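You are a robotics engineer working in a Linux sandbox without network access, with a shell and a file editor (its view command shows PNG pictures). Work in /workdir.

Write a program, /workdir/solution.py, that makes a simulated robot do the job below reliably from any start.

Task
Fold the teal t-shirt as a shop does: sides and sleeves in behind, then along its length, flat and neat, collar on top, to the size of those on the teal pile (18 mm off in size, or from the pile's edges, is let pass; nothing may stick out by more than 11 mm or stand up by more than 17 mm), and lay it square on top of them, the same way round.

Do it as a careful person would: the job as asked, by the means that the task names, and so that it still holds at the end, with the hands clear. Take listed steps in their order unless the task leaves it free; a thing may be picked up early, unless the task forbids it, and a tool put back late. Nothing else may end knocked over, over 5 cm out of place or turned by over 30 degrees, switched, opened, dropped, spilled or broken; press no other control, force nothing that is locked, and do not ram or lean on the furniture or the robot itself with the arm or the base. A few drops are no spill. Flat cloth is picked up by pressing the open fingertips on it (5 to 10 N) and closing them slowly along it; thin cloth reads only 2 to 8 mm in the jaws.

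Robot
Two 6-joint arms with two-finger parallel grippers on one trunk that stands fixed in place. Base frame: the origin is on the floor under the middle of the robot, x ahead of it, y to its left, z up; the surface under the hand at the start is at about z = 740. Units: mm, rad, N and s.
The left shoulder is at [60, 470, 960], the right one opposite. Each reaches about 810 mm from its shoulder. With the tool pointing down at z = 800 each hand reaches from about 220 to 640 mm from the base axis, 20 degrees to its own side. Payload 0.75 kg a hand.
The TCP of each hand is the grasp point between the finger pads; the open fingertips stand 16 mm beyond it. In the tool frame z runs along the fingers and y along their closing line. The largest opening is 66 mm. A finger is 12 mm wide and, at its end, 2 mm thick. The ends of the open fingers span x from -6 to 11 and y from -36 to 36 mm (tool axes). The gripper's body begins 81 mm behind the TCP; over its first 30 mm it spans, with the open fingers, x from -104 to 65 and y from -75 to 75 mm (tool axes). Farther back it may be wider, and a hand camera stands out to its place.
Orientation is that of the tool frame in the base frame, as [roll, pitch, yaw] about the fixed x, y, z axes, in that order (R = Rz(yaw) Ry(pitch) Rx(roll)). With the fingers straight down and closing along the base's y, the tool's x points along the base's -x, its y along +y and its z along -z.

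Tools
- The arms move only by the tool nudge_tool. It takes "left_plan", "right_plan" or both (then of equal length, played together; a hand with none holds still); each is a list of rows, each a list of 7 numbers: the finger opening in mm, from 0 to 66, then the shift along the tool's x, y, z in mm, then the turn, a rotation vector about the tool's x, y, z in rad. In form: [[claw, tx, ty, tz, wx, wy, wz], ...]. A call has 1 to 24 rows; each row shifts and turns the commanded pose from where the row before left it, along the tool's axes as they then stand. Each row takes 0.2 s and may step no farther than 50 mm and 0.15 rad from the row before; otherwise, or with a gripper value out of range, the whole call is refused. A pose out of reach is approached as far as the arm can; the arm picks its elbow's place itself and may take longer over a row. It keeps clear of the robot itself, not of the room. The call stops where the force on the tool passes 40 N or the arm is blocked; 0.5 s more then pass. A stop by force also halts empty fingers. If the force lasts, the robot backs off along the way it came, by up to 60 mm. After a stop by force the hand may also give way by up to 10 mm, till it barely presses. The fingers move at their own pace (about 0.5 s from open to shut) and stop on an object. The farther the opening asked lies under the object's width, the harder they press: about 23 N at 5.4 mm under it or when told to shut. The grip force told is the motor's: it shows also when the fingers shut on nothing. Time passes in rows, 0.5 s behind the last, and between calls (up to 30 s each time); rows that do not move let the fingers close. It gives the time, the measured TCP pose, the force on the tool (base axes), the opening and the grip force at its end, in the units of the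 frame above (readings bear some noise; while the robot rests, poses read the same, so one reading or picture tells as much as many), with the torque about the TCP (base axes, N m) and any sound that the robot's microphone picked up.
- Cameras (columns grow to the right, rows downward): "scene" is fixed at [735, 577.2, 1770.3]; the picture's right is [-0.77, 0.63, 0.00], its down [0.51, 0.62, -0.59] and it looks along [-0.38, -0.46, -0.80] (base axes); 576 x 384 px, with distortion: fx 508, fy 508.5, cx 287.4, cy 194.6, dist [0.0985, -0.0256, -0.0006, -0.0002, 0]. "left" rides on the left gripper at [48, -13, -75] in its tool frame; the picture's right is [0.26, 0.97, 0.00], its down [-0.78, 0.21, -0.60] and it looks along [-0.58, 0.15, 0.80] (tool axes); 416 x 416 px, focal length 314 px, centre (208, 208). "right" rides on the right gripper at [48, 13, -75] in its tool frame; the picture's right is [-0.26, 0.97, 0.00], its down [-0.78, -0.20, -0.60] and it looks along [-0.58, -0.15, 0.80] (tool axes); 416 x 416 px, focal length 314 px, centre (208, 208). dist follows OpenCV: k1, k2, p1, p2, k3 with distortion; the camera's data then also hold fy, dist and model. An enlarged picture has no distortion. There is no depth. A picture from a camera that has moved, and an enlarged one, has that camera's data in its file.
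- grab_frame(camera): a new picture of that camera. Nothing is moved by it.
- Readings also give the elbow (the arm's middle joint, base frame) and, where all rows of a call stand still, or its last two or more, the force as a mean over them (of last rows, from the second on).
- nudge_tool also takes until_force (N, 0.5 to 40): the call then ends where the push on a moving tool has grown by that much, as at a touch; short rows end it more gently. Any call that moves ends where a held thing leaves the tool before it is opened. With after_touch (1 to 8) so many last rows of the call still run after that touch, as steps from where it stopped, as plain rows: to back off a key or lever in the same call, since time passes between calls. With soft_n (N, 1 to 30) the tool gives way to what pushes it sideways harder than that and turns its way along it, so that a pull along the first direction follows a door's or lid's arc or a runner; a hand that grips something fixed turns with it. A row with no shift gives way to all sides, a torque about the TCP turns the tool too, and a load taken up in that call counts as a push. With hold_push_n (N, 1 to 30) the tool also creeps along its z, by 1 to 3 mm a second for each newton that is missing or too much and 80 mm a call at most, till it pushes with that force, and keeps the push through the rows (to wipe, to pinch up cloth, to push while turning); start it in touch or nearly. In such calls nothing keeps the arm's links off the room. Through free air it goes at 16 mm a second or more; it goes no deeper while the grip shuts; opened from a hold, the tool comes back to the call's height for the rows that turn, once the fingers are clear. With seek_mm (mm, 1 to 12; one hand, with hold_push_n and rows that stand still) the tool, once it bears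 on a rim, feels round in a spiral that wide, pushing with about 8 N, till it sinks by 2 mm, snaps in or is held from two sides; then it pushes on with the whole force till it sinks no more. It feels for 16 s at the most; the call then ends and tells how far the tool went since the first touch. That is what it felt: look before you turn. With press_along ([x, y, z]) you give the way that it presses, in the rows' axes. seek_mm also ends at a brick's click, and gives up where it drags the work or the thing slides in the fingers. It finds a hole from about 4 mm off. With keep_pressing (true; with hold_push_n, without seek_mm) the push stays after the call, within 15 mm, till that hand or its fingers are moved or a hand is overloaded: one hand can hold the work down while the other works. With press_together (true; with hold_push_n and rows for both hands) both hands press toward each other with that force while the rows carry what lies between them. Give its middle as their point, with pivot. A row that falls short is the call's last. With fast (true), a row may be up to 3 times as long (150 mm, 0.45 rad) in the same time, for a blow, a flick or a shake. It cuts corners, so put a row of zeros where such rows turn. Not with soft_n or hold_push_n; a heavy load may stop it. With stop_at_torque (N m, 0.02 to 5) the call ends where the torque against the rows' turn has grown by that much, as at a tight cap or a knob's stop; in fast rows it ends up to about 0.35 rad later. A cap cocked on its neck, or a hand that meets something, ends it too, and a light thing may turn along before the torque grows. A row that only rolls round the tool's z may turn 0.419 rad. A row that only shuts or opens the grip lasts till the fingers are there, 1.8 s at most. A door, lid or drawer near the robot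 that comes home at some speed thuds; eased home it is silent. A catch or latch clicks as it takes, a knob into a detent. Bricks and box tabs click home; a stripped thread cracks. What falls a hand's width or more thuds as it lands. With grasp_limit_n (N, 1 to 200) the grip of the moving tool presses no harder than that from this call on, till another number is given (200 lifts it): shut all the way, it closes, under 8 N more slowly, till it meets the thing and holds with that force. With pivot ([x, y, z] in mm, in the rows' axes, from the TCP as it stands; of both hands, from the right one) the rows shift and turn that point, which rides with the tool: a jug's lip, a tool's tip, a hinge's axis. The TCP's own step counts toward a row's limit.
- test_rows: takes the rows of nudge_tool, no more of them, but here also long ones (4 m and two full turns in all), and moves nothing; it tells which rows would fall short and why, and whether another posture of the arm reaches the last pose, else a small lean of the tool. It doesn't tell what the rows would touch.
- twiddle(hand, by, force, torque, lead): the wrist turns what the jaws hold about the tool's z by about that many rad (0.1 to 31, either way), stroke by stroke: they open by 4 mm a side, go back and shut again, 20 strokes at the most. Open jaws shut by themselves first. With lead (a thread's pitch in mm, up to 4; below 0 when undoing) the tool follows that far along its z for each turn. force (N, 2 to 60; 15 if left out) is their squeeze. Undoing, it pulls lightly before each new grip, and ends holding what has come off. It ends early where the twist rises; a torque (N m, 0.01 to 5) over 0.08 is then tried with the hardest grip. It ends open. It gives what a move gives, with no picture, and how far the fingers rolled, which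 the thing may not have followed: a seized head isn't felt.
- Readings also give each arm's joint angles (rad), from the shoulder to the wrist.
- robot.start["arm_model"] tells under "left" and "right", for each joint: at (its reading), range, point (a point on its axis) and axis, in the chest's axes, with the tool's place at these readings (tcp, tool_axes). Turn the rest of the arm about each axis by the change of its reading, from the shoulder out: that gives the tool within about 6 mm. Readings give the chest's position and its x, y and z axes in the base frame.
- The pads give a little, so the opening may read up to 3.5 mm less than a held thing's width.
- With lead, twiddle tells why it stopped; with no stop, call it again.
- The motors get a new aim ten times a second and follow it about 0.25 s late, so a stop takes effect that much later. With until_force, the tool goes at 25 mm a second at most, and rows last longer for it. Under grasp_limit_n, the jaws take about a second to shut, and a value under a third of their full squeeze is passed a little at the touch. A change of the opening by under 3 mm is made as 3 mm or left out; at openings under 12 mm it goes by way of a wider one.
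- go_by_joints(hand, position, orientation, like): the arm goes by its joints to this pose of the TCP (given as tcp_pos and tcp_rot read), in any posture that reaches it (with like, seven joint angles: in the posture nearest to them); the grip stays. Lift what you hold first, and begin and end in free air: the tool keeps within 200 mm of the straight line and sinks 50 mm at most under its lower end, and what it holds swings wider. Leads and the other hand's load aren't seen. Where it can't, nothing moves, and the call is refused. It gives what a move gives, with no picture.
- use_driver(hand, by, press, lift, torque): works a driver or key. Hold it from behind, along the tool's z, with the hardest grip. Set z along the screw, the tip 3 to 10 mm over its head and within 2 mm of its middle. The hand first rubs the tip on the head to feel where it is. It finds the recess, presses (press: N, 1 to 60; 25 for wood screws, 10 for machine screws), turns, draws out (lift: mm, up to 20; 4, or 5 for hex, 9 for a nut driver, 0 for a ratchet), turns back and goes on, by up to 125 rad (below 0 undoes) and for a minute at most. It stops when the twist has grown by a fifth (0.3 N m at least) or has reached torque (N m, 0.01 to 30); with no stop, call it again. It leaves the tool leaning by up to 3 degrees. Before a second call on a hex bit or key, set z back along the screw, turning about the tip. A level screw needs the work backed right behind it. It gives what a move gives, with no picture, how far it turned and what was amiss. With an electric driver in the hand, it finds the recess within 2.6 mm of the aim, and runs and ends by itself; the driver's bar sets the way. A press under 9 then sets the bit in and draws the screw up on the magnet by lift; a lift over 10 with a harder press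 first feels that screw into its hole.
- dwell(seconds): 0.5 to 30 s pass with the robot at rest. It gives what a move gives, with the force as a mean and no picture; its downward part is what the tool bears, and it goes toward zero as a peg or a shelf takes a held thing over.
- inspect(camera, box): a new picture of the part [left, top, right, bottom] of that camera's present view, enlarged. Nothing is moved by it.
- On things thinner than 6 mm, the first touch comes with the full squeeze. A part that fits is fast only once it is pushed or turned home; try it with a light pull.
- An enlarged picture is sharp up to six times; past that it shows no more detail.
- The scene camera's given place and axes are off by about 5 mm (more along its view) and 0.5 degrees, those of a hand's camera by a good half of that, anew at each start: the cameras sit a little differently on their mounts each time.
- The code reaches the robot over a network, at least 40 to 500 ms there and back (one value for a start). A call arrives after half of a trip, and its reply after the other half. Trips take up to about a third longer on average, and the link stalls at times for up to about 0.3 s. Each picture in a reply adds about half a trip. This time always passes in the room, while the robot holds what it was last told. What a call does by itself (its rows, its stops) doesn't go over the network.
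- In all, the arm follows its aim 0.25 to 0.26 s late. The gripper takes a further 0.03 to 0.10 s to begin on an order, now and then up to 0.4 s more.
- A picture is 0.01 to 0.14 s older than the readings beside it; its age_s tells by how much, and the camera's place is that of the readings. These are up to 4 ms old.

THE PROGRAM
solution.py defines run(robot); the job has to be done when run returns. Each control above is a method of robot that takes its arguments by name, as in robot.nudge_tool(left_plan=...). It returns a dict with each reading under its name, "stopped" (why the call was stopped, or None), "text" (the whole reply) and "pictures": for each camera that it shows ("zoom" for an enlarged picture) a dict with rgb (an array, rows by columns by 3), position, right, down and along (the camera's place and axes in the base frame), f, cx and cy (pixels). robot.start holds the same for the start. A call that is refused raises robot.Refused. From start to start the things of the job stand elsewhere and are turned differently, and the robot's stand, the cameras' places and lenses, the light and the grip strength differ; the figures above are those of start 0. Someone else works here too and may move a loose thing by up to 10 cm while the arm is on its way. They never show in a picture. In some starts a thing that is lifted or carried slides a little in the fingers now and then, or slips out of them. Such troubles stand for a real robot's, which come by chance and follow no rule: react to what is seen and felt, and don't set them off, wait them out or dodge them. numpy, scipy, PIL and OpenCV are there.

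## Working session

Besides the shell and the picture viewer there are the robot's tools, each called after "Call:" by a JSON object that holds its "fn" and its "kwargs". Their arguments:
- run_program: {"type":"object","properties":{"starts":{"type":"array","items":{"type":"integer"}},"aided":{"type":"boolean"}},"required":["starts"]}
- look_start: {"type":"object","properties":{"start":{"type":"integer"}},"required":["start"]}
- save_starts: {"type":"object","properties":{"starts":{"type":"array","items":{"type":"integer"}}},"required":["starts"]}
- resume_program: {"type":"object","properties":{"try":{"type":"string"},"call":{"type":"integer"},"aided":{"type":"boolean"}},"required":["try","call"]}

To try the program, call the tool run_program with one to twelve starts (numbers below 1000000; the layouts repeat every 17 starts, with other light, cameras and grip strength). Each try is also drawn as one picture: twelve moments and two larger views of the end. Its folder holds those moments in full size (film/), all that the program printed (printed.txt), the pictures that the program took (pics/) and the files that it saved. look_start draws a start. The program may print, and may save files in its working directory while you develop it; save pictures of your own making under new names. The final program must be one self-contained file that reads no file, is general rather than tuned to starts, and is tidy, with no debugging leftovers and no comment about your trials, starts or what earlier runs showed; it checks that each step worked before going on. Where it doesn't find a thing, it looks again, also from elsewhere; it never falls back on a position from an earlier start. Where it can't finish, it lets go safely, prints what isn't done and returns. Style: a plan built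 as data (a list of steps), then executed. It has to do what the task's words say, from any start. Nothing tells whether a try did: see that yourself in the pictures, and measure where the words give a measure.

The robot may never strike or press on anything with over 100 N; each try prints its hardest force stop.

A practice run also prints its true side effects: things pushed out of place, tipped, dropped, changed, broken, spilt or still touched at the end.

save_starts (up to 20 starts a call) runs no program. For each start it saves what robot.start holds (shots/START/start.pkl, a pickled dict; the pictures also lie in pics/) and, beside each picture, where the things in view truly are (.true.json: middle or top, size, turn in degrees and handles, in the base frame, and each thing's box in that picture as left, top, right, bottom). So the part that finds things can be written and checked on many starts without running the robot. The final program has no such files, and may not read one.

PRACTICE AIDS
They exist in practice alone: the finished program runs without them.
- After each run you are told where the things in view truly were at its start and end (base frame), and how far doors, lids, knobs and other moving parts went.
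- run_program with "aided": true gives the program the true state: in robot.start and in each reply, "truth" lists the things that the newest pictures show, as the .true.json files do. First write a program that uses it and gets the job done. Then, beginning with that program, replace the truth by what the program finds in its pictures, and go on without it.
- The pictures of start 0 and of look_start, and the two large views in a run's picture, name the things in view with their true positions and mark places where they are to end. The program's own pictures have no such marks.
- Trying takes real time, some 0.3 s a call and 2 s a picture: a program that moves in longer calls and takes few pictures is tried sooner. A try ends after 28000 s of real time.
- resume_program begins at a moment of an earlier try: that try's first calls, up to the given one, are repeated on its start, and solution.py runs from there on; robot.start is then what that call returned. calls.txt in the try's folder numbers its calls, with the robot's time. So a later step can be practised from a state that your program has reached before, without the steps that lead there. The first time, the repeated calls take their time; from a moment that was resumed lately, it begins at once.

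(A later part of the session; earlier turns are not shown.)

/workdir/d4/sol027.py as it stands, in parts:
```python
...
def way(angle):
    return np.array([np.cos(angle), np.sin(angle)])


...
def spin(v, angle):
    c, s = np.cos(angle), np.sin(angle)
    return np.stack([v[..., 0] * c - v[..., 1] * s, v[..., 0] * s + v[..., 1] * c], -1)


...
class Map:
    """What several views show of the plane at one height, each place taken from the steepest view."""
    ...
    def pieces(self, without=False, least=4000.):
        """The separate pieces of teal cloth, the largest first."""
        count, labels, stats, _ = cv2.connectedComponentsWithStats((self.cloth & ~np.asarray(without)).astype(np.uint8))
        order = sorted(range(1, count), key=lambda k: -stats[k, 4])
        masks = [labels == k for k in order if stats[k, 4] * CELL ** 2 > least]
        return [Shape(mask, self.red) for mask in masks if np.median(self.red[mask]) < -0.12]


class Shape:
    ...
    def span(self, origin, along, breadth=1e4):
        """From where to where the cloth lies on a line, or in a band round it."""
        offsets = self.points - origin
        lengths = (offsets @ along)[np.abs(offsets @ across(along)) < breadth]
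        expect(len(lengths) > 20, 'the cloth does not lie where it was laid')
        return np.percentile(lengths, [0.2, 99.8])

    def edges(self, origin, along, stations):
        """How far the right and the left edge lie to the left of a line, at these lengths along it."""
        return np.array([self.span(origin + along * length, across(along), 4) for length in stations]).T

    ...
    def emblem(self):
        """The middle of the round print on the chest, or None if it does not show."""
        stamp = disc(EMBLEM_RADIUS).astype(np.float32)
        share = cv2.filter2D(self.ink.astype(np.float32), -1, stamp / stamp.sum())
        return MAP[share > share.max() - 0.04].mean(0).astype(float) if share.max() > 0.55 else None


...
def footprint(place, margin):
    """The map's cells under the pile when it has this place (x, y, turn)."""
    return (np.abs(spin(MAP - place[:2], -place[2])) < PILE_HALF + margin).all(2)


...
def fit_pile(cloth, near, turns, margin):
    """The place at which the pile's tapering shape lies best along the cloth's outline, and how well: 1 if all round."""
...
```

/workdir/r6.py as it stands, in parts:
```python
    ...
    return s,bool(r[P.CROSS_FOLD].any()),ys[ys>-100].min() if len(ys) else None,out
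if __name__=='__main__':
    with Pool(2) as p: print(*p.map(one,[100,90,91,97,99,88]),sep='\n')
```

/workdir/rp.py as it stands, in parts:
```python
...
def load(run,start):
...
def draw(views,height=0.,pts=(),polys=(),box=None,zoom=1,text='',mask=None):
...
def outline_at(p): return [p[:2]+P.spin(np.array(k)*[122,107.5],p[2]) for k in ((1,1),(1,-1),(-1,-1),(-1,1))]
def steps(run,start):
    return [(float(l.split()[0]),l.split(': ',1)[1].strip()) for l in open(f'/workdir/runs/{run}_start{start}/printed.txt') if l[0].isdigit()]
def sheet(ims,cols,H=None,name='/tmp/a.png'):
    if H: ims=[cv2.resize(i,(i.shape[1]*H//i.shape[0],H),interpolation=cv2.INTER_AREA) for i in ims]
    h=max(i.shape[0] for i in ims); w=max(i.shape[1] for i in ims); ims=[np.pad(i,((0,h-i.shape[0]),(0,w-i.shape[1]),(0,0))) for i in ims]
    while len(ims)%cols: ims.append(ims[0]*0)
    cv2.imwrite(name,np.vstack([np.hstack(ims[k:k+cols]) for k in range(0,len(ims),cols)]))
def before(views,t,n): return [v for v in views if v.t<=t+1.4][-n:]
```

```bash
cd /workdir && ls runs | grep 027 && cat runs/027_start114/printed.txt && cat solution.py
```

```text
027_start103
027_start104
027_start106
027_start107
027_start108
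027_start111
027_start112
027_start113
027_start114
027_start117
027_start118
027_start134
0 s: find the pile and the shirt
30 s: take the shirt by a corner
49 s: take the opposite corner
81 s: take both sleeves
107 s: lay the shirt out by its sleeves
131 s: lay it flat by its hem
173 s: tuck in the first side and sleeve
206 s: tuck in the second side and sleeve
242 s: slide the pile within reach
307 s: fold the shirt along its length onto the pile
344 s: pat the folded shirt flat
357 s: check that it lies square
  it measures 227 by 246 mm
362 s: slide the pile back
406 s: check its size
  it measures 225 by 244 mm
408 s: free the hands
416 s: put down what is left in them
416 s: leave the pile in its place
416 s: move the hands clear
"""Folds the teal t-shirt as a shop does and lays it on the teal pile.

The hands spread the shirt face up, tuck each side in behind, and fold the strip along its length as they lay it
on the pile. The pile lies beyond the left hand's reach, so the right hand slides it near and back again.
"""
import re

import numpy as np
import cv2
from scipy import ndimage, optimize
from scipy.spatial.transform import Rotation


class Trouble(Exception):
    """A step did not have its effect."""


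def expect(condition, otherwise):
    if not condition:
        raise Trouble(otherwise)


# ---------------------------------------------------------------- the arms' geometry

HANDS = ('left', 'right')
SIDE = {'left': 1, 'right': -1}
OTHER = {'left': 'right', 'right': 'left'}
UP = np.array([0., 0., 1.])
TABLE, TRUNK_FRONT, TRUNK_TOP = 740., 172., 830.
SHOULDER = {'left': np.array([60., 470., 960.]), 'right': np.array([60., -470., 960.])}
UPPER_ARM, FOREARM, WRIST, BEND = 305.85, 300., 199.7, 0.196
LIMITS = np.array([[-2.95, 2.95], [-1.7, 1.19], [0.57, 3.], [-2.3, 2.3], [0.22, 2.1], [-2.9, 2.9]])
FINGERTIP, OPEN = 16., 66.
GRIPPER_BODY = np.array([[x, s * y, z] for x, y, z in ((-104, 35, -81), (70, 35, -70), (20, 70, -81), (-20, 70, -81))
                         for s in (1, -1)], float)
CAMERA = {'left': (np.array([48., -13., -75.]), np.array([[.26, .97, 0.], [-.78, .21, -.6], [-.58, .15, .8]]).T),
          'right': (np.array([48., 13., -75.]), np.array([[-.26, .97, 0.], [-.78, -.2, -.6], [-.58, -.15, .8]]).T)}


def unit(v):
    v = np.asarray(v, float)
    return v / max(np.linalg.norm(v), 1e-9)


def way(angle):
    return np.array([np.cos(angle), np.sin(angle)])


def angle_of(v):
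    return float(np.arctan2(v[1], v[0]))


def across(v):
    return np.array([-v[1], v[0]])


def wrap(angle):
    return (angle + np.pi) % (2 * np.pi) - np.pi


def spin(v, angle):
    c, s = np.cos(angle), np.sin(angle)
    return np.stack([v[..., 0] * c - v[..., 1] * s, v[..., 0] * s + v[..., 1] * c], -1)


def turn(vector):
    return Rotation.from_rotvec(vector).as_matrix()


def at(xy, height):
    return np.array([xy[0], xy[1], TABLE + height])


def azimuth(hand, p):
    return angle_of(np.asarray(p[:2]) - SHOULDER[hand][:2])


def pose(p, lean=(0., 0.), yaw=0.):
    """A tool pose as six numbers: its place, the way its fingers lean from straight down, and its yaw."""
    return np.array([*p, *lean, yaw], float)


def shift(xy=(0., 0.), rise=0.):
    return pose([*xy, rise])


def axes(q):
    return turn([q[4], -q[3], 0.]) @ turn([0., 0., q[5]]) @ np.diag([-1., 1., -1.])


def fingertips(q):
    return q[:3] + FINGERTIP * axes(q)[:, 2]


def pose_of(hand, p, rot):
    z = rot[:, 2]
    lean = unit(z[:2]) * np.arccos(np.clip(-z[2], -1, 1))
    y = turn([lean[1], -lean[0], 0.]).T @ rot[:, 1]
    ahead = azimuth(hand, p - WRIST * z)
    return pose(p, lean, ahead + wrap(angle_of(y) - np.pi / 2 - ahead))


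def joints(hand, q):
    """The arm's joint angles at a pose, or None beyond its reach."""
    rot = axes(q)
    w = q[:3] - rot[:, 2] * WRIST - SHOULDER[hand]
    d = np.linalg.norm(w)
    if not 60 < d < UPPER_ARM + FOREARM - 0.5:
        return None
    rise = np.arctan2(w[2], np.hypot(w[0], w[1]))
    upper = rise + np.arccos((UPPER_ARM ** 2 + d * d - FOREARM ** 2) / (2 * UPPER_ARM * d))
    fore = rise - np.arccos((FOREARM ** 2 + d * d - UPPER_ARM ** 2) / (2 * FOREARM * d))
    m = (turn([0., 0., angle_of(w)]) @ turn([0., -fore, 0.])).T @ rot @ np.array([[0, 0, -1.], [0, 1, 0], [1, 0, 0]])
    wrist = np.arctan2(m[1, 0], -m[2, 0]), np.arccos(np.clip(m[0, 0], -1, 1)), np.arctan2(m[0, 1], m[0, 2])
    return np.array([angle_of(w), np.pi / 2 - upper - BEND, upper + BEND - fore, *wrist])


def tool_at(shoulder, j):
    """The TCP's place and axes at these joint angles; takes one posture or many."""
    base, upper, fore = j[..., 0], j[..., 1] + BEND, j[..., 1] + j[..., 2] - np.pi / 2
    out = UPPER_ARM * np.sin(upper) + FOREARM * np.cos(fore)
    wrist = np.stack([out * np.cos(base), out * np.sin(base), UPPER_ARM * np.cos(upper) - FOREARM * np.sin(fore)], -1)
    rot = (Rotation.from_euler('ZY', np.stack([base, fore], -1)) * Rotation.from_euler('XYX', j[..., 3:])).as_matrix()
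    rot = rot @ np.array([[0, 0, 1.], [0, 1, 0], [-1, 0, 0]])
    return shoulder + wrist + WRIST * rot[..., 2], rot


def with_offsets(hand, q, offsets):
    """The pose that the tool has if the joints stand off by these angles."""
    j = joints(hand, q)
    if j is None:
        return q
    moved = pose_of(hand, *tool_at(SHOULDER[hand], j + offsets))
    moved[5] = q[5] + wrap(moved[5] - q[5])
    return moved


def reaches(hand, q):
    """Whether the arm gets to a pose within its joints' ranges and with the gripper clear of the trunk."""
    j, body = joints(hand, q), q[:3] + GRIPPER_BODY @ axes(q).T
    room = np.hypot(np.maximum(body[:, 0] - TRUNK_FRONT, 0), np.maximum(body[:, 2] - TRUNK_TOP, 0)).min()
    return j is not None and (LIMITS[:, 0] < j).all() and (j < LIMITS[:, 1]).all() and room > 12


def leaning_out(hand, xy, posed):
    """The first pose that the arm reaches as the lean that is added to it grows outward, or else the nearest."""
    outward, tried = way(azimuth(hand, xy)), []
    for extra in np.arange(0., 2.2, 0.02):
        q = posed(extra * outward)
        j = joints(hand, q)
        if j is not None and j[1] < LIMITS[1, 1] and j[2] > LIMITS[2, 0] and j[4] < LIMITS[4, 1]:
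            return q
        tried.append(q)
    return min(tried, key=lambda q: np.linalg.norm(q[:3] - WRIST * axes(q)[:, 2] - SHOULDER[hand]))


def within_reach(hand, q):
    return leaning_out(hand, q, lambda extra: pose(q[:3], q[3:5] + extra, q[5]))


def tipped(xy, height, yaw, lean):
    """The pose with the fingertips at this place."""
    q = pose(at(xy, height), lean, yaw)
    return q - pose(FINGERTIP * axes(q)[:, 2])


def fingers_at(hand, xy, height, yaw, lean=(0., 0.)):
    """The pose with the fingertips at this place, leaning outward as far as the arm needs."""
    return leaning_out(hand, xy, lambda extra: tipped(xy, height, yaw, lean + extra))


def aloft(hand, p, yaw=None):
    """An easy pose for the hand at a place in free air."""
    ahead = azimuth(hand, p)
    return pose(p, 0.4 * way(ahead), ahead if yaw is None else yaw)


def parked(hand):
    return aloft(hand, [360, SIDE[hand] * 330, 1060])


def looking(hand, eye, target, down=None):
    """The pose that puts a hand's camera at eye, looking at a place on the table, the picture's bottom toward down."""
    eye = np.asarray(eye, float)
    along = unit(at(target, 0) - eye)
    down = np.append(way(SIDE[hand] * np.pi / 2 if down is None else down), 0.)
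    down = unit(down - along * (down @ along))
    u, _, v = np.linalg.svd(CAMERA[hand][1])
    rot = np.column_stack([np.cross(down, along), down, along]) @ (u @ v).T
    return pose_of(hand, eye - rot @ CAMERA[hand][0], rot)


def looking_down(hand, xy):
    """The pose with the camera straight over a place, which then shows between the fingers."""
    ahead = azimuth(hand, xy) - 0.25 * SIDE[hand]
    return looking(hand, [*xy, 1270.], xy + 135 * way(ahead), ahead + np.pi)


def pinch_pose(hand, xy, yaws, most_turn, height=0., least_lean=0.):
    """Level fingertips at xy, as near to one of the yaws and as upright as reach allows; None if there is no such pose."""
    ahead = azimuth(hand, xy)
    for off in (o for o in (0, .1, -.1, .2, -.2, .3, -.3, .45, -.45, .6, -.6, .9, -.9, 1.2, -1.2) if abs(o) <= most_turn):
        for tilt in np.arange(least_lean, 0.9, 0.05):
            for yaw in (ahead + wrap(y + off - ahead) for y in yaws):
                for lean in (tilt, -tilt) if tilt < 0.56 and not least_lean else (tilt,):
                    q = tipped(xy, height, yaw, lean * way(yaw))
                    if reaches(hand, q + shift(rise=40)) and reaches(hand, q + shift(rise=-12)):
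                        return q
    return None


# ---------------------------------------------------------------- seeing

CELL = 2.
CORNER = np.array([100., -900.])
MAP_SHAPE = (420, 760)
FINGER_OUTLINES = ([(0, 95), (126, 92), (126, 156), (0, 382)], [(308, 141), (416, 204), (416, 416), (328, 416), (285, 190)])
TABLE_TINT = np.array([0.35, -0.4])
EMBLEM_RADIUS = 42.


def place_of(cells):
    return CORNER + CELL * np.asarray(cells, float)


MAP = place_of(np.moveaxis(np.indices(MAP_SHAPE), 0, -1)).astype(np.float32)


def disc(radius):
    size = 2 * int(round(radius / CELL)) + 1
    return cv2.getStructuringElement(cv2.MORPH_ELLIPSE, (size, size))


def grown(mask, radius):
    return cv2.dilate(mask.astype(np.uint8), disc(radius)) > 0


def shrunk(mask, radius):
    return cv2.erode(mask.astype(np.uint8), disc(radius), borderValue=0) > 0


def blurred(image, sigma, mask=None):
    if mask is None:
        return cv2.GaussianBlur(image.astype(np.float32), (0, 0), sigma)
    return blurred(image * mask, sigma) / (blurred(mask, sigma) + 1e-4)


class View:
    """A picture of a hand's camera, with its colours as red and blue against green, and its light."""

    def __init__(self, hand, picture, q):
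        self.hand, self.joints, self.read_tcp = hand, joints(hand, q), q[:3]
        self.eye = np.array(picture['position'], float)
        self.rot = np.column_stack([picture[k] for k in ('right', 'down', 'along')]).astype(float)
        self.mount = axes(q).T @ (self.eye - q[:3]), axes(q).T @ self.rot
        self.focal, self.centre = float(picture['f']), np.array([picture['cx'], picture['cy']], float) - 0.5
        clear = np.ones(picture['rgb'].shape[:2], np.uint8)
        for outline in FINGER_OUTLINES:
            cv2.fillPoly(clear, [np.array(outline, np.int32)], 0)
        self.clear = clear if hand == 'left' else clear[:, ::-1].copy()
        logs = np.log(blurred(np.asarray(picture['rgb']), 0.7) + 4)
        self.colours = np.dstack([logs[..., 0] - logs[..., 1], logs[..., 2] - logs[..., 1], logs[..., 1]])
        brown = (self.clear > 0) & (np.abs(self.colours[..., :2] - TABLE_TINT).max(2) < 0.17) & (logs[..., 1] > 3.9)
        if brown.mean() > 0.08:
            self.colours[..., :2] -= (np.median(self.colours[brown, :2], axis=0) - TABLE_TINT).astype(np.float32)

    def pixels(self, xy, height=0.):
        d = (xy - self.eye[:2]).astype(np.float32) @ self.rot[:2].astype(np.float32)
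        d += ((TABLE + height - self.eye[2]) * self.rot[2]).astype(np.float32)
        return np.where(d[..., 2:] > 1, d[..., :2] / np.maximum(d[..., 2:], 1) * self.focal + self.centre, -9).astype(np.float32)

    def rays(self, xy):
        pixels = self.pixels(xy)
        return np.column_stack([(pixels - self.centre) / self.focal, np.ones(len(pixels))])

    def from_above(self, height=0.):
        """Red, blue and light as maps of the plane at that height, and where the maps are filled."""
        pixels = self.pixels(MAP, height)
        colours = cv2.remap(self.colours, pixels, None, cv2.INTER_LINEAR, borderMode=cv2.BORDER_REPLICATE)
        steep = np.linalg.norm(MAP - self.eye[:2].astype(np.float32), axis=2) < 1.5 * (self.eye[2] - TABLE - height)
        return (*cv2.split(colours), (cv2.remap(self.clear, pixels, None, cv2.INTER_NEAREST) > 0) & steep)


def is_table(red, blue):
    return (np.abs(red - TABLE_TINT[0]) < 0.13) & (np.abs(blue - TABLE_TINT[1]) < 0.2)


def is_card(red, blue, light):
    return (red < -0.05) & (blue > -0.06) & (light > 4.2)


def is_teal(red, blue):
    return (red < 0.05) & (blue < -0.1 - 0.4 * np.maximum(red + 0.15, 0)) & (blue > -0.6)


def marks_of(view):
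    """Scratches on the table and creases in flat card as a map, and the cells where they stand out."""
    red, blue, light, seen = view.from_above()
    fine = light - 3.2 - cv2.medianBlur(np.clip(light * 100 - 320, 0, 255).astype(np.uint8), 11).astype(np.float32) / 100
    marks = np.zeros(MAP_SHAPE, np.float32)
    for flat, sign in ((is_table(red, blue), 1), (is_card(red, blue, light), -1)):
        flat = shrunk(grown(flat & seen, 4), 12)
        if flat.sum() > 500:
            relief = (fine - blurred(fine, 5, flat)) * sign
            marks += np.clip(relief / (1.48 * np.median(np.abs(relief[flat]))) - 1, 0, 7) * flat
    strength = cv2.cornerMinEigenVal(marks, 5)
    cells = np.argwhere((strength == cv2.dilate(strength, disc(14))) & (strength > 0.15))
    return marks, cells[np.argsort(-strength[tuple(cells.T)])[:50]], seen


def matches(a, b, reach, half=12):
    """Pairs of places on the maps of two views that show the same marks."""
    span, found = half + int(reach / CELL), []
    wide_a, wide_b = np.pad(a[0], span), np.pad(b[0], span)
    for i, j in a[1][b[2][tuple(a[1].T)]]:
        patch = wide_a[i + span - half:i + span + half + 1, j + span - half:j + span + half + 1]
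        window = wide_b[i:i + 2 * span + 1, j:j + 2 * span + 1]
        energy = cv2.boxFilter(window ** 2, -1, patch.shape, normalize=False)[half:-half, half:-half]
        score = cv2.matchTemplate(window, patch, cv2.TM_CCORR) / np.sqrt((energy + 20) * ((patch ** 2).sum() + 20))
        u, v = np.unravel_index(score.argmax(), score.shape)
        if score[u, v] > 0.5 and 0 < min(u, v) and max(u, v) < len(score) - 1:
            peak = [(s[0] - s[2]) / (2 * (s[0] - 2 * s[1] + s[2]) - 1e-9) for s in (score[u - 1:u + 2, v], score[u, v - 1:v + 2])]
            found.append([i, j, i + u + peak[0] + half - span, j + v + peak[1] + half - span])
    found = np.array(found, np.float32).reshape(-1, 2, 2)
    if len(found) >= 5:
        fit, good = cv2.estimateAffine2D(found[:, 0].copy(), found[:, 1].copy(), ransacReprojThreshold=2.2)
        if fit is not None and good.sum() >= 5 and np.abs(fit[:, :2] - np.eye(2)).max() < 0.25:
            return place_of(found[good[:, 0] > 0])
    return found[:0]


class Calibration:
    """Each arm's joint offsets and camera mount, found from marks that several views have in common."""
    SPREAD = np.array([*np.radians([1., .6, .6, 3., 2., 2., .3, .3, .3]), 2., 2., 2.])

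    def __init__(self):
        self.values = np.zeros((2, 12))

    def offsets(self, hand):
        return (self.values[HANDS.index(hand)] * self.SPREAD)[:6]

    def cameras(self, views, values):
        own = values[[HANDS.index(v.hand) for v in views]] * self.SPREAD
< truncated lines 376-1002 >
...((x, 56 - 0.088 * x), half, height, -0.085) for x, height in sinking]))
    arms.move(25, **side_by_side((270, 32), half, 6, -0.085, 0.15))
    arms.release(HANDS, 46., (-14, 0))
    shirt = job.overview(15.)
    hem, along = body_of(shirt)
    widths = np.diff(shirt.edges(hem, along, np.arange(40, 250, 30)), axis=0)[0]
    length, emblem = shirt.span(hem, along)[1], shirt.emblem()
    expect(np.abs(widths - 348).max() < 32 and 435 < length < 505, 'the shirt does not lie flat')
    if emblem is None:
        job.first_grip = 'left', (-1, -1)
    expect(emblem is not None, 'the shirt lies face down')
    expect(np.abs(spin(emblem - hem, -angle_of(along)) - [length - 168, 0]).max() < 25, 'the shirt does not lie straight')


def body_of(shirt):
    """The middle of the spread shirt's hem, and the way from there to its collar."""
    middle, along = shirt.axis(shirt.middle, way(-0.08), np.arange(-170, 1, 10))
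    return middle + along * shirt.span(middle, along, 120)[0], along


def tuck_first_side(job):
    """Hangs the shirt by the line of the first fold, turns it across and lays it down over that side and sleeve."""
    arms, width = job.arms, 40.
    hem, along = body_of(job.shirt)
    right = -across(along)
    at_hem, at_collar = hem + np.outer(STRIP_WIDTHS / 2 - (2, 5), right)
    ends = job.shirt.span(at_hem, along, 6)[0] + 18, job.shirt.span(at_collar, along, 6)[1] - 21
    poses = {'left': job.pinch_near('left', at_hem + along * ends[0], along, [angle_of(along)]),
             'right': job.pinch_near('right', at_collar + along * ends[1], -along, [angle_of(along)])}
    arms.grasp(width, poses, {'left': 6 * along, 'right': -6 * along})
    pair, out, heading = Pair(arms), way(STRIP_TURN), np.pi / 2 + STRIP_TURN
    end = STRIP_EDGE + out * (width / 2 + 5) - across(out) * (16 if job.cramped else 0)
    arms.carry(rest=3, **path(pair(pair.middle + [3, 10], pair.heading, 70, keep=1),
                              pair(pair.middle + [5, 45], pair.heading - 0.3, 180, keep=0.5),
                              pair((480, 25), heading + 0.65, 300), pair((575, 110), heading + 0.2, 378),
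                              pair(end + 338 * out, heading, 366, slack=-3)))

    def laying(ahead, height):
        return pair(end + ahead * out, heading, height, min(0.35, ahead / 300), (0, -0.4 * (ahead < 200)), slack=-3)

    arms.carry(38, **path(*[laying(*p) for p in ((310, 305), (250, 238), (195, 168), (160, 125), (95, 70), (50, 35))]))
    arms.move(25, **path(laying(14, 16), laying(0, 10)))
    arms.settle(**laying(0, 10))
    arms.release(HANDS, width + 4, -16 * out)
    job.first_grip = 'left', (1, -0.6)
    shirt = job.overview(STRIP_EDGE[1], 3.)
    edge, along = near_edge_of(shirt)
    far, near = shirt.edges(edge, along, np.arange(-180, 201, 20))
    emblem = shirt.emblem()
    expect(emblem is not None and np.abs(near).max() < 20 and np.abs(far[-8:] + 268).max() < 40,
           'the first side is not tucked in well')


def near_edge_of(shirt):
    return shirt.axis(STRIP_EDGE + 100 * way(STRIP_TURN), way(np.pi / 2 + STRIP_TURN), np.arange(-170, 171, 10), (0, 1))


def tuck_second_side(job):
    """Lifts the line of the second fold until that side and sleeve hang, and lays it back over them."""
    arms, width = job.arms, 40.
    edge, along = near_edge_of(job.shirt)
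    out = -across(along)
    at_hem, at_collar = edge + np.outer(STRIP_WIDTHS - 4, out)
    ends = job.shirt.span(at_hem, along, 6)[1] - 18, job.shirt.span(at_collar, along, 6)[0] + 21
    poses = {'left': job.pinch_near('left', at_hem + along * ends[0], -along, [angle_of(-along)]),
             'right': job.pinch_near('right', at_collar + along * ends[1], along, [angle_of(along)])}
    arms.grasp(width, poses, {'left': -6 * along, 'right': 6 * along})
    pair = Pair(arms)
    end = pair.middle - out * ((pair.middle - (at_hem + at_collar) / 2) @ out)

    def over(back, height):
        return pair(end - back * out, pair.heading, height, keep=1., slack=-3)

    arms.carry(35, rest=2, **path(over(18, 42), over(53, 95), over(99, 136), over(130, 147)))
    arms.carry(28, **path(*[over(back, height) for back, height in ((126, 115), (88, 67), (47, 34), (13, 16), (0, 10))]))
    arms.settle(**over(0, 10))
    arms.release(HANDS, width + 4, 24 * out)
    shirt = job.overview(STRIP_EDGE[1], 6.)
    collar, along = strip_of(shirt, along)
    widths = np.diff(shirt.edges(collar, along, np.arange(50, 451, 25)), axis=0)[0]
    emblem = shirt.emblem()
    expect(emblem is not None and 150 < widths.min() and widths.max() < 225, 'the second side is not tucked in well')


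def strip_of(shirt, along):
    """The middle of the strip's collar end, and the way from there along the strip."""
    half = np.diff(shirt.span(shirt.middle, along))[0] / 2 - 45
    middle, along = shirt.axis(shirt.middle, along, np.linspace(-half, half, 30))
    return middle + along * shirt.span(middle, along)[0], along


def fetch_pile(job):
    """Slides the pile up to the strip's collar, where both hands reach it."""
    collar, along = strip_of(job.shirt, way(np.pi / 2 + STRIP_TURN))
    collar = collar + along * (11 if job.cramped else 0)
    job.arms.move(left=parked('left'), right=job.arms.aim('right'))
    job.find_pile(job.pile)
    job.home, job.fetched = job.pile if job.home is None else job.home, True
    beside, line = collar - along * (PILE_HALF[1] + 7), across(along)
    goal = np.append(beside + line * (388 - beside[0]) / line[0], 0.22)
    off = job.slide_pile(goal, np.array([0.9, 0.9, 75]), (collar, along))
    expect(off < 40, 'the pile did not come near enough')


def fold_onto_pile(job):
    """Hangs the strip by the line of its cross fold and lays it on the pile with the collar on top."""
    arms, place, half = job.arms, job.pile, 47.
    chest, width = (243., 54.) if job.cramped else (248., 60.)
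    collar, along = strip_of(job.shirt, way(np.pi / 2 + STRIP_TURN))
    line = -across(along)
    right, left = job.shirt.edges(collar, along, chest + np.arange(-40, 1, 10)).mean(1)
    crease = collar + along * chest - line * (right + left) / 2
    poses = {'left': job.pinch_near('left', crease + half * line, -line, [angle_of(-line) + 0.1], height=4., least_lean=0.5),
             'right': job.pinch_near('right', crease - half * line - along, line, [angle_of(line)], height=4., least_lean=0.76)}
    expect(all(q is not None for q in poses.values()), 'the strip lies out of reach')
    arms.move(gaps=dict.fromkeys(HANDS, width), **{h: poses[h] + shift(s * 40 * line, 150) for h, s in SIDE.items()})
    arms.grasp(width, poses, {h: s * 3 * line for h, s in SIDE.items()}, 12., 4.6)
    pair, forward = Pair(arms), way(place[2])
    skew, length = wrap(pair.heading - angle_of(line)), (pair.middle - collar) @ along
    heading = place[2] + np.pi / 2 + 0.04 + 0.3 * skew
    end = place[:2] - forward * (length / 2 - 26) + across(forward) * ((pair.middle - crease) @ line + 2)

    def both(middle, heading, height, forward=0., slack=1.):
        """The right hand leans inward as far as the left one has to."""
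        reached = -pair(middle, heading, height, forward, (0.5, 0.5), slack=slack)['left'][3:5] @ way(heading)
        return pair(middle, heading, height, forward, (0.5, max(reached, 0.76)), slack=slack)

    def over_pile(ahead, height, tilt=0., slack=1.):
        return both(end + forward * ahead, heading, PILE_TOP + height, tilt, slack)

    hang = next((d for d in range(236, 200, -4) if reaches('left', over_pile(d, 272)['left'])), 200)
    tilt = next((t for t in np.arange(0.35, -0.3, -0.05) if reaches('left', over_pile(-22, 15, t)['left'])), -0.3)
    arms.carry(25, **pair(pair.middle, pair.heading, 70, keep=1., slack=6))
    arms.carry(35, **path(both(pair.middle, pair.heading, 170, slack=8), both(pair.middle, pair.heading, 260, slack=8),
                          both((pair.middle + end + forward * hang) / 2, (pair.heading + heading) / 2, PILE_TOP + 265, slack=8),
                          over_pile(hang, 252, slack=8)))
    arms.settle(**over_pile(hang, 252))
    lags = arms.lags(**over_pile(hang, 252))
    stations = [over_pile(hang * share, height, max(tilt, 0.35 * share))
                for share, height in ((0.89, 203), (0.64, 138), (0.36, 74), (0.16, 40))]
    job.on_pile = True
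    arms.carry(30, **{h: [q + lags[h] * [1, 1, 0.5, 0, 0, 0] for q in qs] for h, qs in path(*stations).items()})
    for _ in range(2):
        arms.settle(**over_pile(0, 22, tilt))
    arms.release(HANDS, 44., -forward * 20)
    arms.move(**{h: [arms.aim(h, 40) + shift([30, s * 70]), aloft(h, [380, place[1] + s * 260, 1080])] for h, s in SIDE.items()})


def on_pile(place, along, aside):
    return place[:2] + spin(np.array([along, aside], float), place[2])


def pat_flat(job):
    """The open right fingertips pat the middle of the folded shirt flat."""
    arms, place = job.arms, job.pile
    spots = ((-15, 44), (-15, -44), (20, -55), (20, 33), (50, 55), (50, -33))
    down = [fingers_at('right', on_pile(place, *spot), PILE_TOP + 1, place[2]) for spot in spots]
    try:
        arms.move(gaps={'right': 44.}, right=[down[0] + shift(rise=100), down[0] + shift(rise=60)], left=[parked('left')] * 2)
        arms.move(35, right=[q + shift(rise=rise) for q in down for rise in (60, 0, 66)])
    except Trouble as trouble:
        print('while patting:', trouble)
    arms.move(right=arms.aim('right', 80))


def look_at_packet(job):
    """Looks down on the folded shirt: how far it reaches to both sides, its length, and how far its print is off."""
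    place, forward = job.pile, way(job.pile[2])
    views = job.arms.look(right=looking_down('right', place[:2]))
    pieces = Map(views, PILE_TOP + 12).pieces(~footprint(place, 70), 15000)
    expect(pieces, 'the folded shirt is not in sight')
    sides = pieces[0].edges(place[:2], forward, np.arange(-90, 91, 15)) * [[-1], [1]]
    length, emblem = np.diff(pieces[0].span(place[:2], forward))[0], pieces[0].emblem()
    expect(emblem is not None, 'the folded shirt does not show its front')
    print(f'  it measures {sides.sum(0).max():.0f} by {length:.0f} mm')
    return sides, length, np.abs(spin(emblem - place[:2], -place[2]) - EMBLEM_PLACE).max()


def check_place(job):
    """An outline that is too wide may be the pile's own, which sliding evens out, so that is judged afterward."""
    sides, _, off = look_at_packet(job)
    expect(off < 28 and (sides.max() < 128 or sides.sum(0).max() > WIDEST), 'the folded shirt does not lie square on the pile')


def check_size(job):
    sides, length, off = look_at_packet(job)
    expect(sides.sum(0).max() < WIDEST, 'the folded shirt is too wide for the pile')
    expect(226 < length < 264, 'the folded shirt is not as long as the pile')
    expect(off < 38, 'the folded shirt has shifted on the pile')


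def return_pile(job):
    """Slides the pile back to where it stood."""
    if job.fetched:
        job.arms.move(left=parked('left'), right=job.arms.aim('right'))
        job.find_pile(job.pile)
        off = job.slide_pile(job.home, np.array([0.7, 0.7, 55]), (np.array([0., 60.]), way(np.pi / 2)))
        expect(off < 35, 'the pile is not back in its place')
        job.fetched = False


def free_hands(job):
    """Opens and lifts the hands, but for one that still has a good hold of the shirt."""
    arms = job.arms
    free = [h for h in HANDS if h != max(HANDS, key=arms.held) or not arms.holds(h, 1.5)]
    lifted = {h: arms.aim(h, np.clip(950 - arms.aim(h)[2], 0, 120)) for h in free}
    arms.move(gaps=dict.fromkeys(free, OPEN), **{h: [arms.aim(h)] * 3 + [lifted[h], parked(h)] for h in free})


def put_down(job):
    """Lowers the shirt, if a hand has it, onto the middle of the table, its held point last, and lets go."""
    arms = job.arms
    holder = max(HANDS, key=arms.held)
    if arms.gap[holder] == 0:
        lowering = ((330, 0, 1300), (310, 40, 1340), (320, 40, 1130), (370, 40, 950), (450, 40, 830))
        arms.move(**{holder: [arms.aim(holder, np.clip(950 - arms.aim(holder)[2], 0, 120))] + [aloft(holder, p) for p in lowering]})
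        arms.release([holder], OPEN)
        job.first_grip, job.on_pile = (holder, (1, 0)), False


def take_again(job):
    """Takes the shirt wherever it has come to lie: off the pile by its shoulder, or off the table."""
    arms, place, views = job.arms, job.pile, []
    if job.on_pile:
        job.on_pile = False
        q = job.pinch_near('right', on_pile(place, 70, -60), -way(place[2]), [place[2]], height=PILE_TOP + 8)
        arms.grasp(50., {'right': q}, {'right': -20 * way(place[2])})
        arms.carry(right=[arms.aim('right', 120), arms.aim('right', 330)])
    else:
        for middle in (40., -200., 250.):
            views += job.sweep(OVERVIEW, middle)
            job.on_pile = not Map(views).pieces(footprint(place, 18), 15000)
            if not job.on_pile:
                break
        expect(not job.on_pile, 'the shirt does not lie on the table')
        job.find_shirt(views)
        take_corner(job)


# ---------------------------------------------------------------- the plan

START = [('find the pile and the shirt', survey),
         ('take the shirt by a corner', take_corner)]
FOLD = [('take the opposite corner', take_diagonal),
        ('take both sleeves', take_sleeves),
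        ('lay the shirt out by its sleeves', lay_by_sleeves),
        ('lay it flat by its hem', lay_by_hem),
        ('tuck in the first side and sleeve', tuck_first_side),
        ('tuck in the second side and sleeve', tuck_second_side),
        ('slide the pile within reach', fetch_pile),
        ('fold the shirt along its length onto the pile', fold_onto_pile),
        ('pat the folded shirt flat', pat_flat),
        ('check that it lies square', check_place),
        ('slide the pile back', return_pile),
        ('check its size', check_size)]
CLEAR_UP = [('free the hands', free_hands),
            ('put down what is left in them', put_down),
            ('leave the pile in its place', return_pile)]
START_OVER = CLEAR_UP + [('take the shirt again', take_again)]
FINISH = CLEAR_UP + [('move the hands clear', free_hands)]
MOST_ATTEMPTS, LAST_START_S = 8, 480.


def carry_out(job, steps):
    """Runs steps in their order, and returns what went wrong in the first that fails."""
    for name, step in steps:
        print(f"{job.arms.reading['time_s']:.0f} s: {name}")
        try:
            step(job)
        except Exception as trouble:
            return f'{name} ({trouble})'


def run(robot):
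    job = Job(robot)
    trouble = carry_out(job, START + FOLD)
    for _ in range(MOST_ATTEMPTS - 1):
        if trouble and job.pile is not None and job.arms.reading['time_s'] < LAST_START_S:
            print('Starting over after:', trouble)
            trouble = carry_out(job, START_OVER + FOLD)
    untidy = carry_out(job, FINISH) and carry_out(job, FINISH)
    for undone in filter(None, (trouble, untidy)):
        print('Not done:', undone)
```

```bash
cd /workdir && ls runs/027_start114 runs/027_start114/film; ls runs/*.png 2>/dev/null | tail; for s in 117 113 134 114; do echo == $s; grep -n -i -E "stop|force" runs/027_start$s/calls.txt | grep -v -i "until_force" | cut -c1-200 | head; done
```

```text
runs/027_start114:
calls.txt
film
film.png
pics
printed.txt
solution.py

runs/027_start114/film:
00_0s.png
01_17s.png
02_44s.png
03_71s.png
04_97s.png
05_121s.png
06_159s.png
07_192s.png
08_240s.png
09_290s.png
10_362s.png
11_418s.png
== 117
== 113
== 134
== 114
```

```bash
cd /workdir && cat > r7.py <<'EOF'
from rp import *
from multiprocessing import Pool
RUN=sys.argv[1]; STARTS=[int(s) for s in sys.argv[2:]]
def one(s):
    V=load(RUN,s); S=steps(RUN,s); ims=[]; out=[]
    for k,(t,n) in enumerate(S):
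        if n.startswith('fold the shirt'):
            v=before(V,t,1); m=np.any([p.mask for p in P.Map(v,36).pieces(least=15000)],0); pile,fit=P.fit_pile(m,np.array([*v[0].eye[:2],.25]),np.arange(-.1,.6,.025),0)
        if n=='check that it lies square':
            v=before(V,S[k+1][0],1); c=pile[:2]; b=draw(v,53,box=np.array([c[0]-165,c[1]-165,c[0]+165,c[1]+165]),zoom=2,text=f'{s}',polys=[outline_at(pile)])
            p=P.Map(v,53).pieces(~P.footprint(pile,70),15000)[0]; u=P.way(pile[2]); e=p.edges(c,u,np.arange(-90,91,30))
            out.append(f'{s} pile {pile.round(2)} fit {fit:.2f} R {e[0].round()} L {e[1].round()} ends {p.span(c,u).round()} em {P.spin(p.emblem()-c,-pile[2]).round()}')
            ims.append(b[:328,:328])
    return ims,out
if __name__=='__main__':
    with Pool(2) as p: R=p.map(one,STARTS)
    sheet(sum([r[0] for r in R],[]),4,328); print('\n'.join(sum([r[1] for r in R],[])))
EOF
time python3 r7.py 027 117 108 103 111 112 113 118 104 106 107 134 114; head -30 runs/027_start114/calls.txt | cut -c1-200
```

```text
117 pile [ 392.88 -242.89    0.35] fit 0.63 R [ -87.  -93. -101. -106. -111. -115. -118.] L [ 90.  94.  96.  99. 100. 102.  93.] ends [-117.  122.] em [-33.  -4.]
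108 pile [ 384.58 -254.13    0.25] fit 0.68 R [ -88.  -94. -100. -106. -111. -113. -114.] L [ 93. 100. 102. 102. 102. 105.  99.] ends [-119.  127.] em [-32.  -2.]
103 pile [ 369.42 -244.87    0.27] fit 0.67 R [ -88.  -92.  -96.  -97. -103. -104. -104.] L [ 98. 110. 115. 117. 118. 125. 123.] ends [-126.  121.] em [-37.   6.]
111 pile [ 381.05 -252.77    0.35] fit 0.66 R [ -88.  -92.  -95. -102. -107. -108. -111.] L [ 99. 109. 111. 115. 117. 116. 110.] ends [-123.  122.] em [-35.   7.]
112 pile [ 389.6  -242.76    0.33] fit 0.68 R [ -88.  -93.  -96. -103. -108. -113. -114.] L [ 97. 105. 112. 116. 121. 120. 100.] ends [-119.  125.] em [-30.   3.]
113 pile [ 382.22 -248.95    0.2 ] fit 0.70 R [ -89.  -93.  -99. -105. -109. -111. -105.] L [102. 106. 108. 109. 111. 110. 103.] ends [-121.  119.] em [-44.  -0.]
118 pile [ 390.44 -256.95    0.29] fit 0.66 R [ -88.  -92.  -97.  -98. -100. -105. -110.] L [ 97. 105. 107. 107. 112. 111. 106.] ends [-121.  121.] em [-38.   5.]
104 pile [ 391.   -261.13    0.28] fit 0.67 R [ -89.  -91.  -97. -103. -108. -112. -116.] L [ 91.  97. 102. 106. 109. 104.  97.] ends [-120.  124.] em [-28.   0.]
106 pile [ 377.32 -247.38    0.19] fit 0.70 R [-88. -91. -96. -97. -97. -97. -91.] L [ 97.  98. 101. 101. 104. 106. 105.] ends [-121.  122.] em [-45.  16.]
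107 pile [ 402.44 -230.79    0.29] fit 0.65 R [ -86.  -95. -101. -106. -109. -116. -115.] L [ 98. 106. 110. 112. 113. 110.  97.] ends [-121.  122.] em [-34.   1.]
134 pile [ 378.61 -252.98    0.36] fit 0.67 R [ -88.  -92.  -98. -104. -110. -115. -110.] L [ 91.  94.  97.  98. 100. 101. 102.] ends [-123.  118.] em [-43.   7.]
114 pile [ 390.58 -234.34    0.33] fit 0.65 R [ -88.  -98. -106. -109. -116. -118. -107.] L [ 98. 102. 107. 108. 110. 103.  99.] ends [-124.  122.] em [-33.   1.]
1 5.2 s nudge_tool
2 5.5 s grab_frame
3 6.1 s grab_frame
4 11.3 s nudge_tool
5 11.6 s grab_frame
6 12.1 s grab_frame
7 13.9 s nudge_tool
8 14.2 s grab_frame
9 14.7 s grab_frame
10 17.4 s nudge_tool
11 17.7 s grab_frame
12 18.2 s grab_frame
13 22.1 s nudge_tool
14 22.4 s grab_frame
15 23.1 s grab_frame
16 25.0 s nudge_tool
17 25.3 s grab_frame
18 25.8 s grab_frame
19 27.4 s nudge_tool
20 27.8 s grab_frame
21 28.2 s grab_frame
22 30.1 s nudge_tool
23 30.4 s grab_frame
24 30.9 s grab_frame
25 36.9 s nudge_tool
26 37.9 s nudge_tool
27 38.2 s grab_frame
28 44.1 s nudge_tool
29 45.1 s nudge_tool
30 48.7 s nudge_tool
real	0m47.137s
user	1m30.523s
sys	0m1.112s
```

View /tmp/a.png

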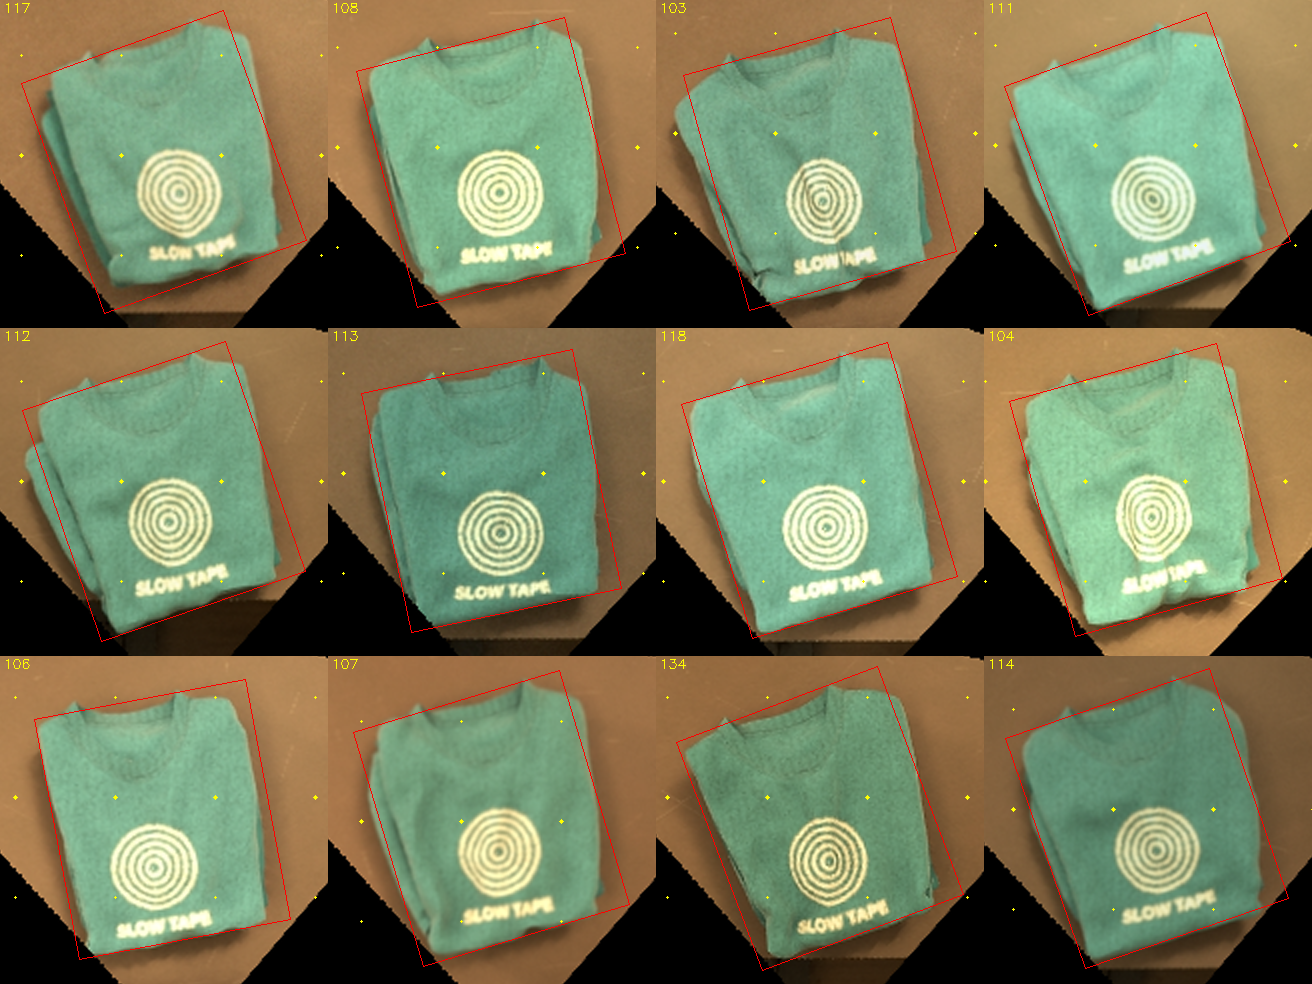

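```bash
cd /workdir && cat > r8.py <<'EOF'
from rp import *
from multiprocessing import Pool
RUN=sys.argv[1]; STARTS=[int(s) for s in sys.argv[2:]]
def one(s):
    V=load(RUN,s); v=V[-1:]
    p=P.Map(v,53).pieces(least=15000)[0]; c=p.middle
    a=draw(v,53,box=np.array([c[0]-165,c[1]-165,c[0]+165,c[1]+165]),zoom=2,text=f'{s} end')
    return a[:328,:328]
if __name__=='__main__':
    R=[one(s) for s in STARTS]
    sheet(R,4,328)
EOF
time python3 r8.py 027 117 108 103 111 112 113 118 104 106 107 134 114; python3 -c "
import cv2
im=cv2.imread('runs/027_start103/film.png'); print(im.shape)
print(cv2.imread('runs/027_start103/film/11_'+[f for f in __import__('os').listdir('runs/027_start103/film') if f.startswith('11_')][0][3:]).shape)"
```

```text
(1000, 1280, 3)
(400, 640, 3)
real	0m13.980s
user	0m13.898s
sys	0m0.388s
```

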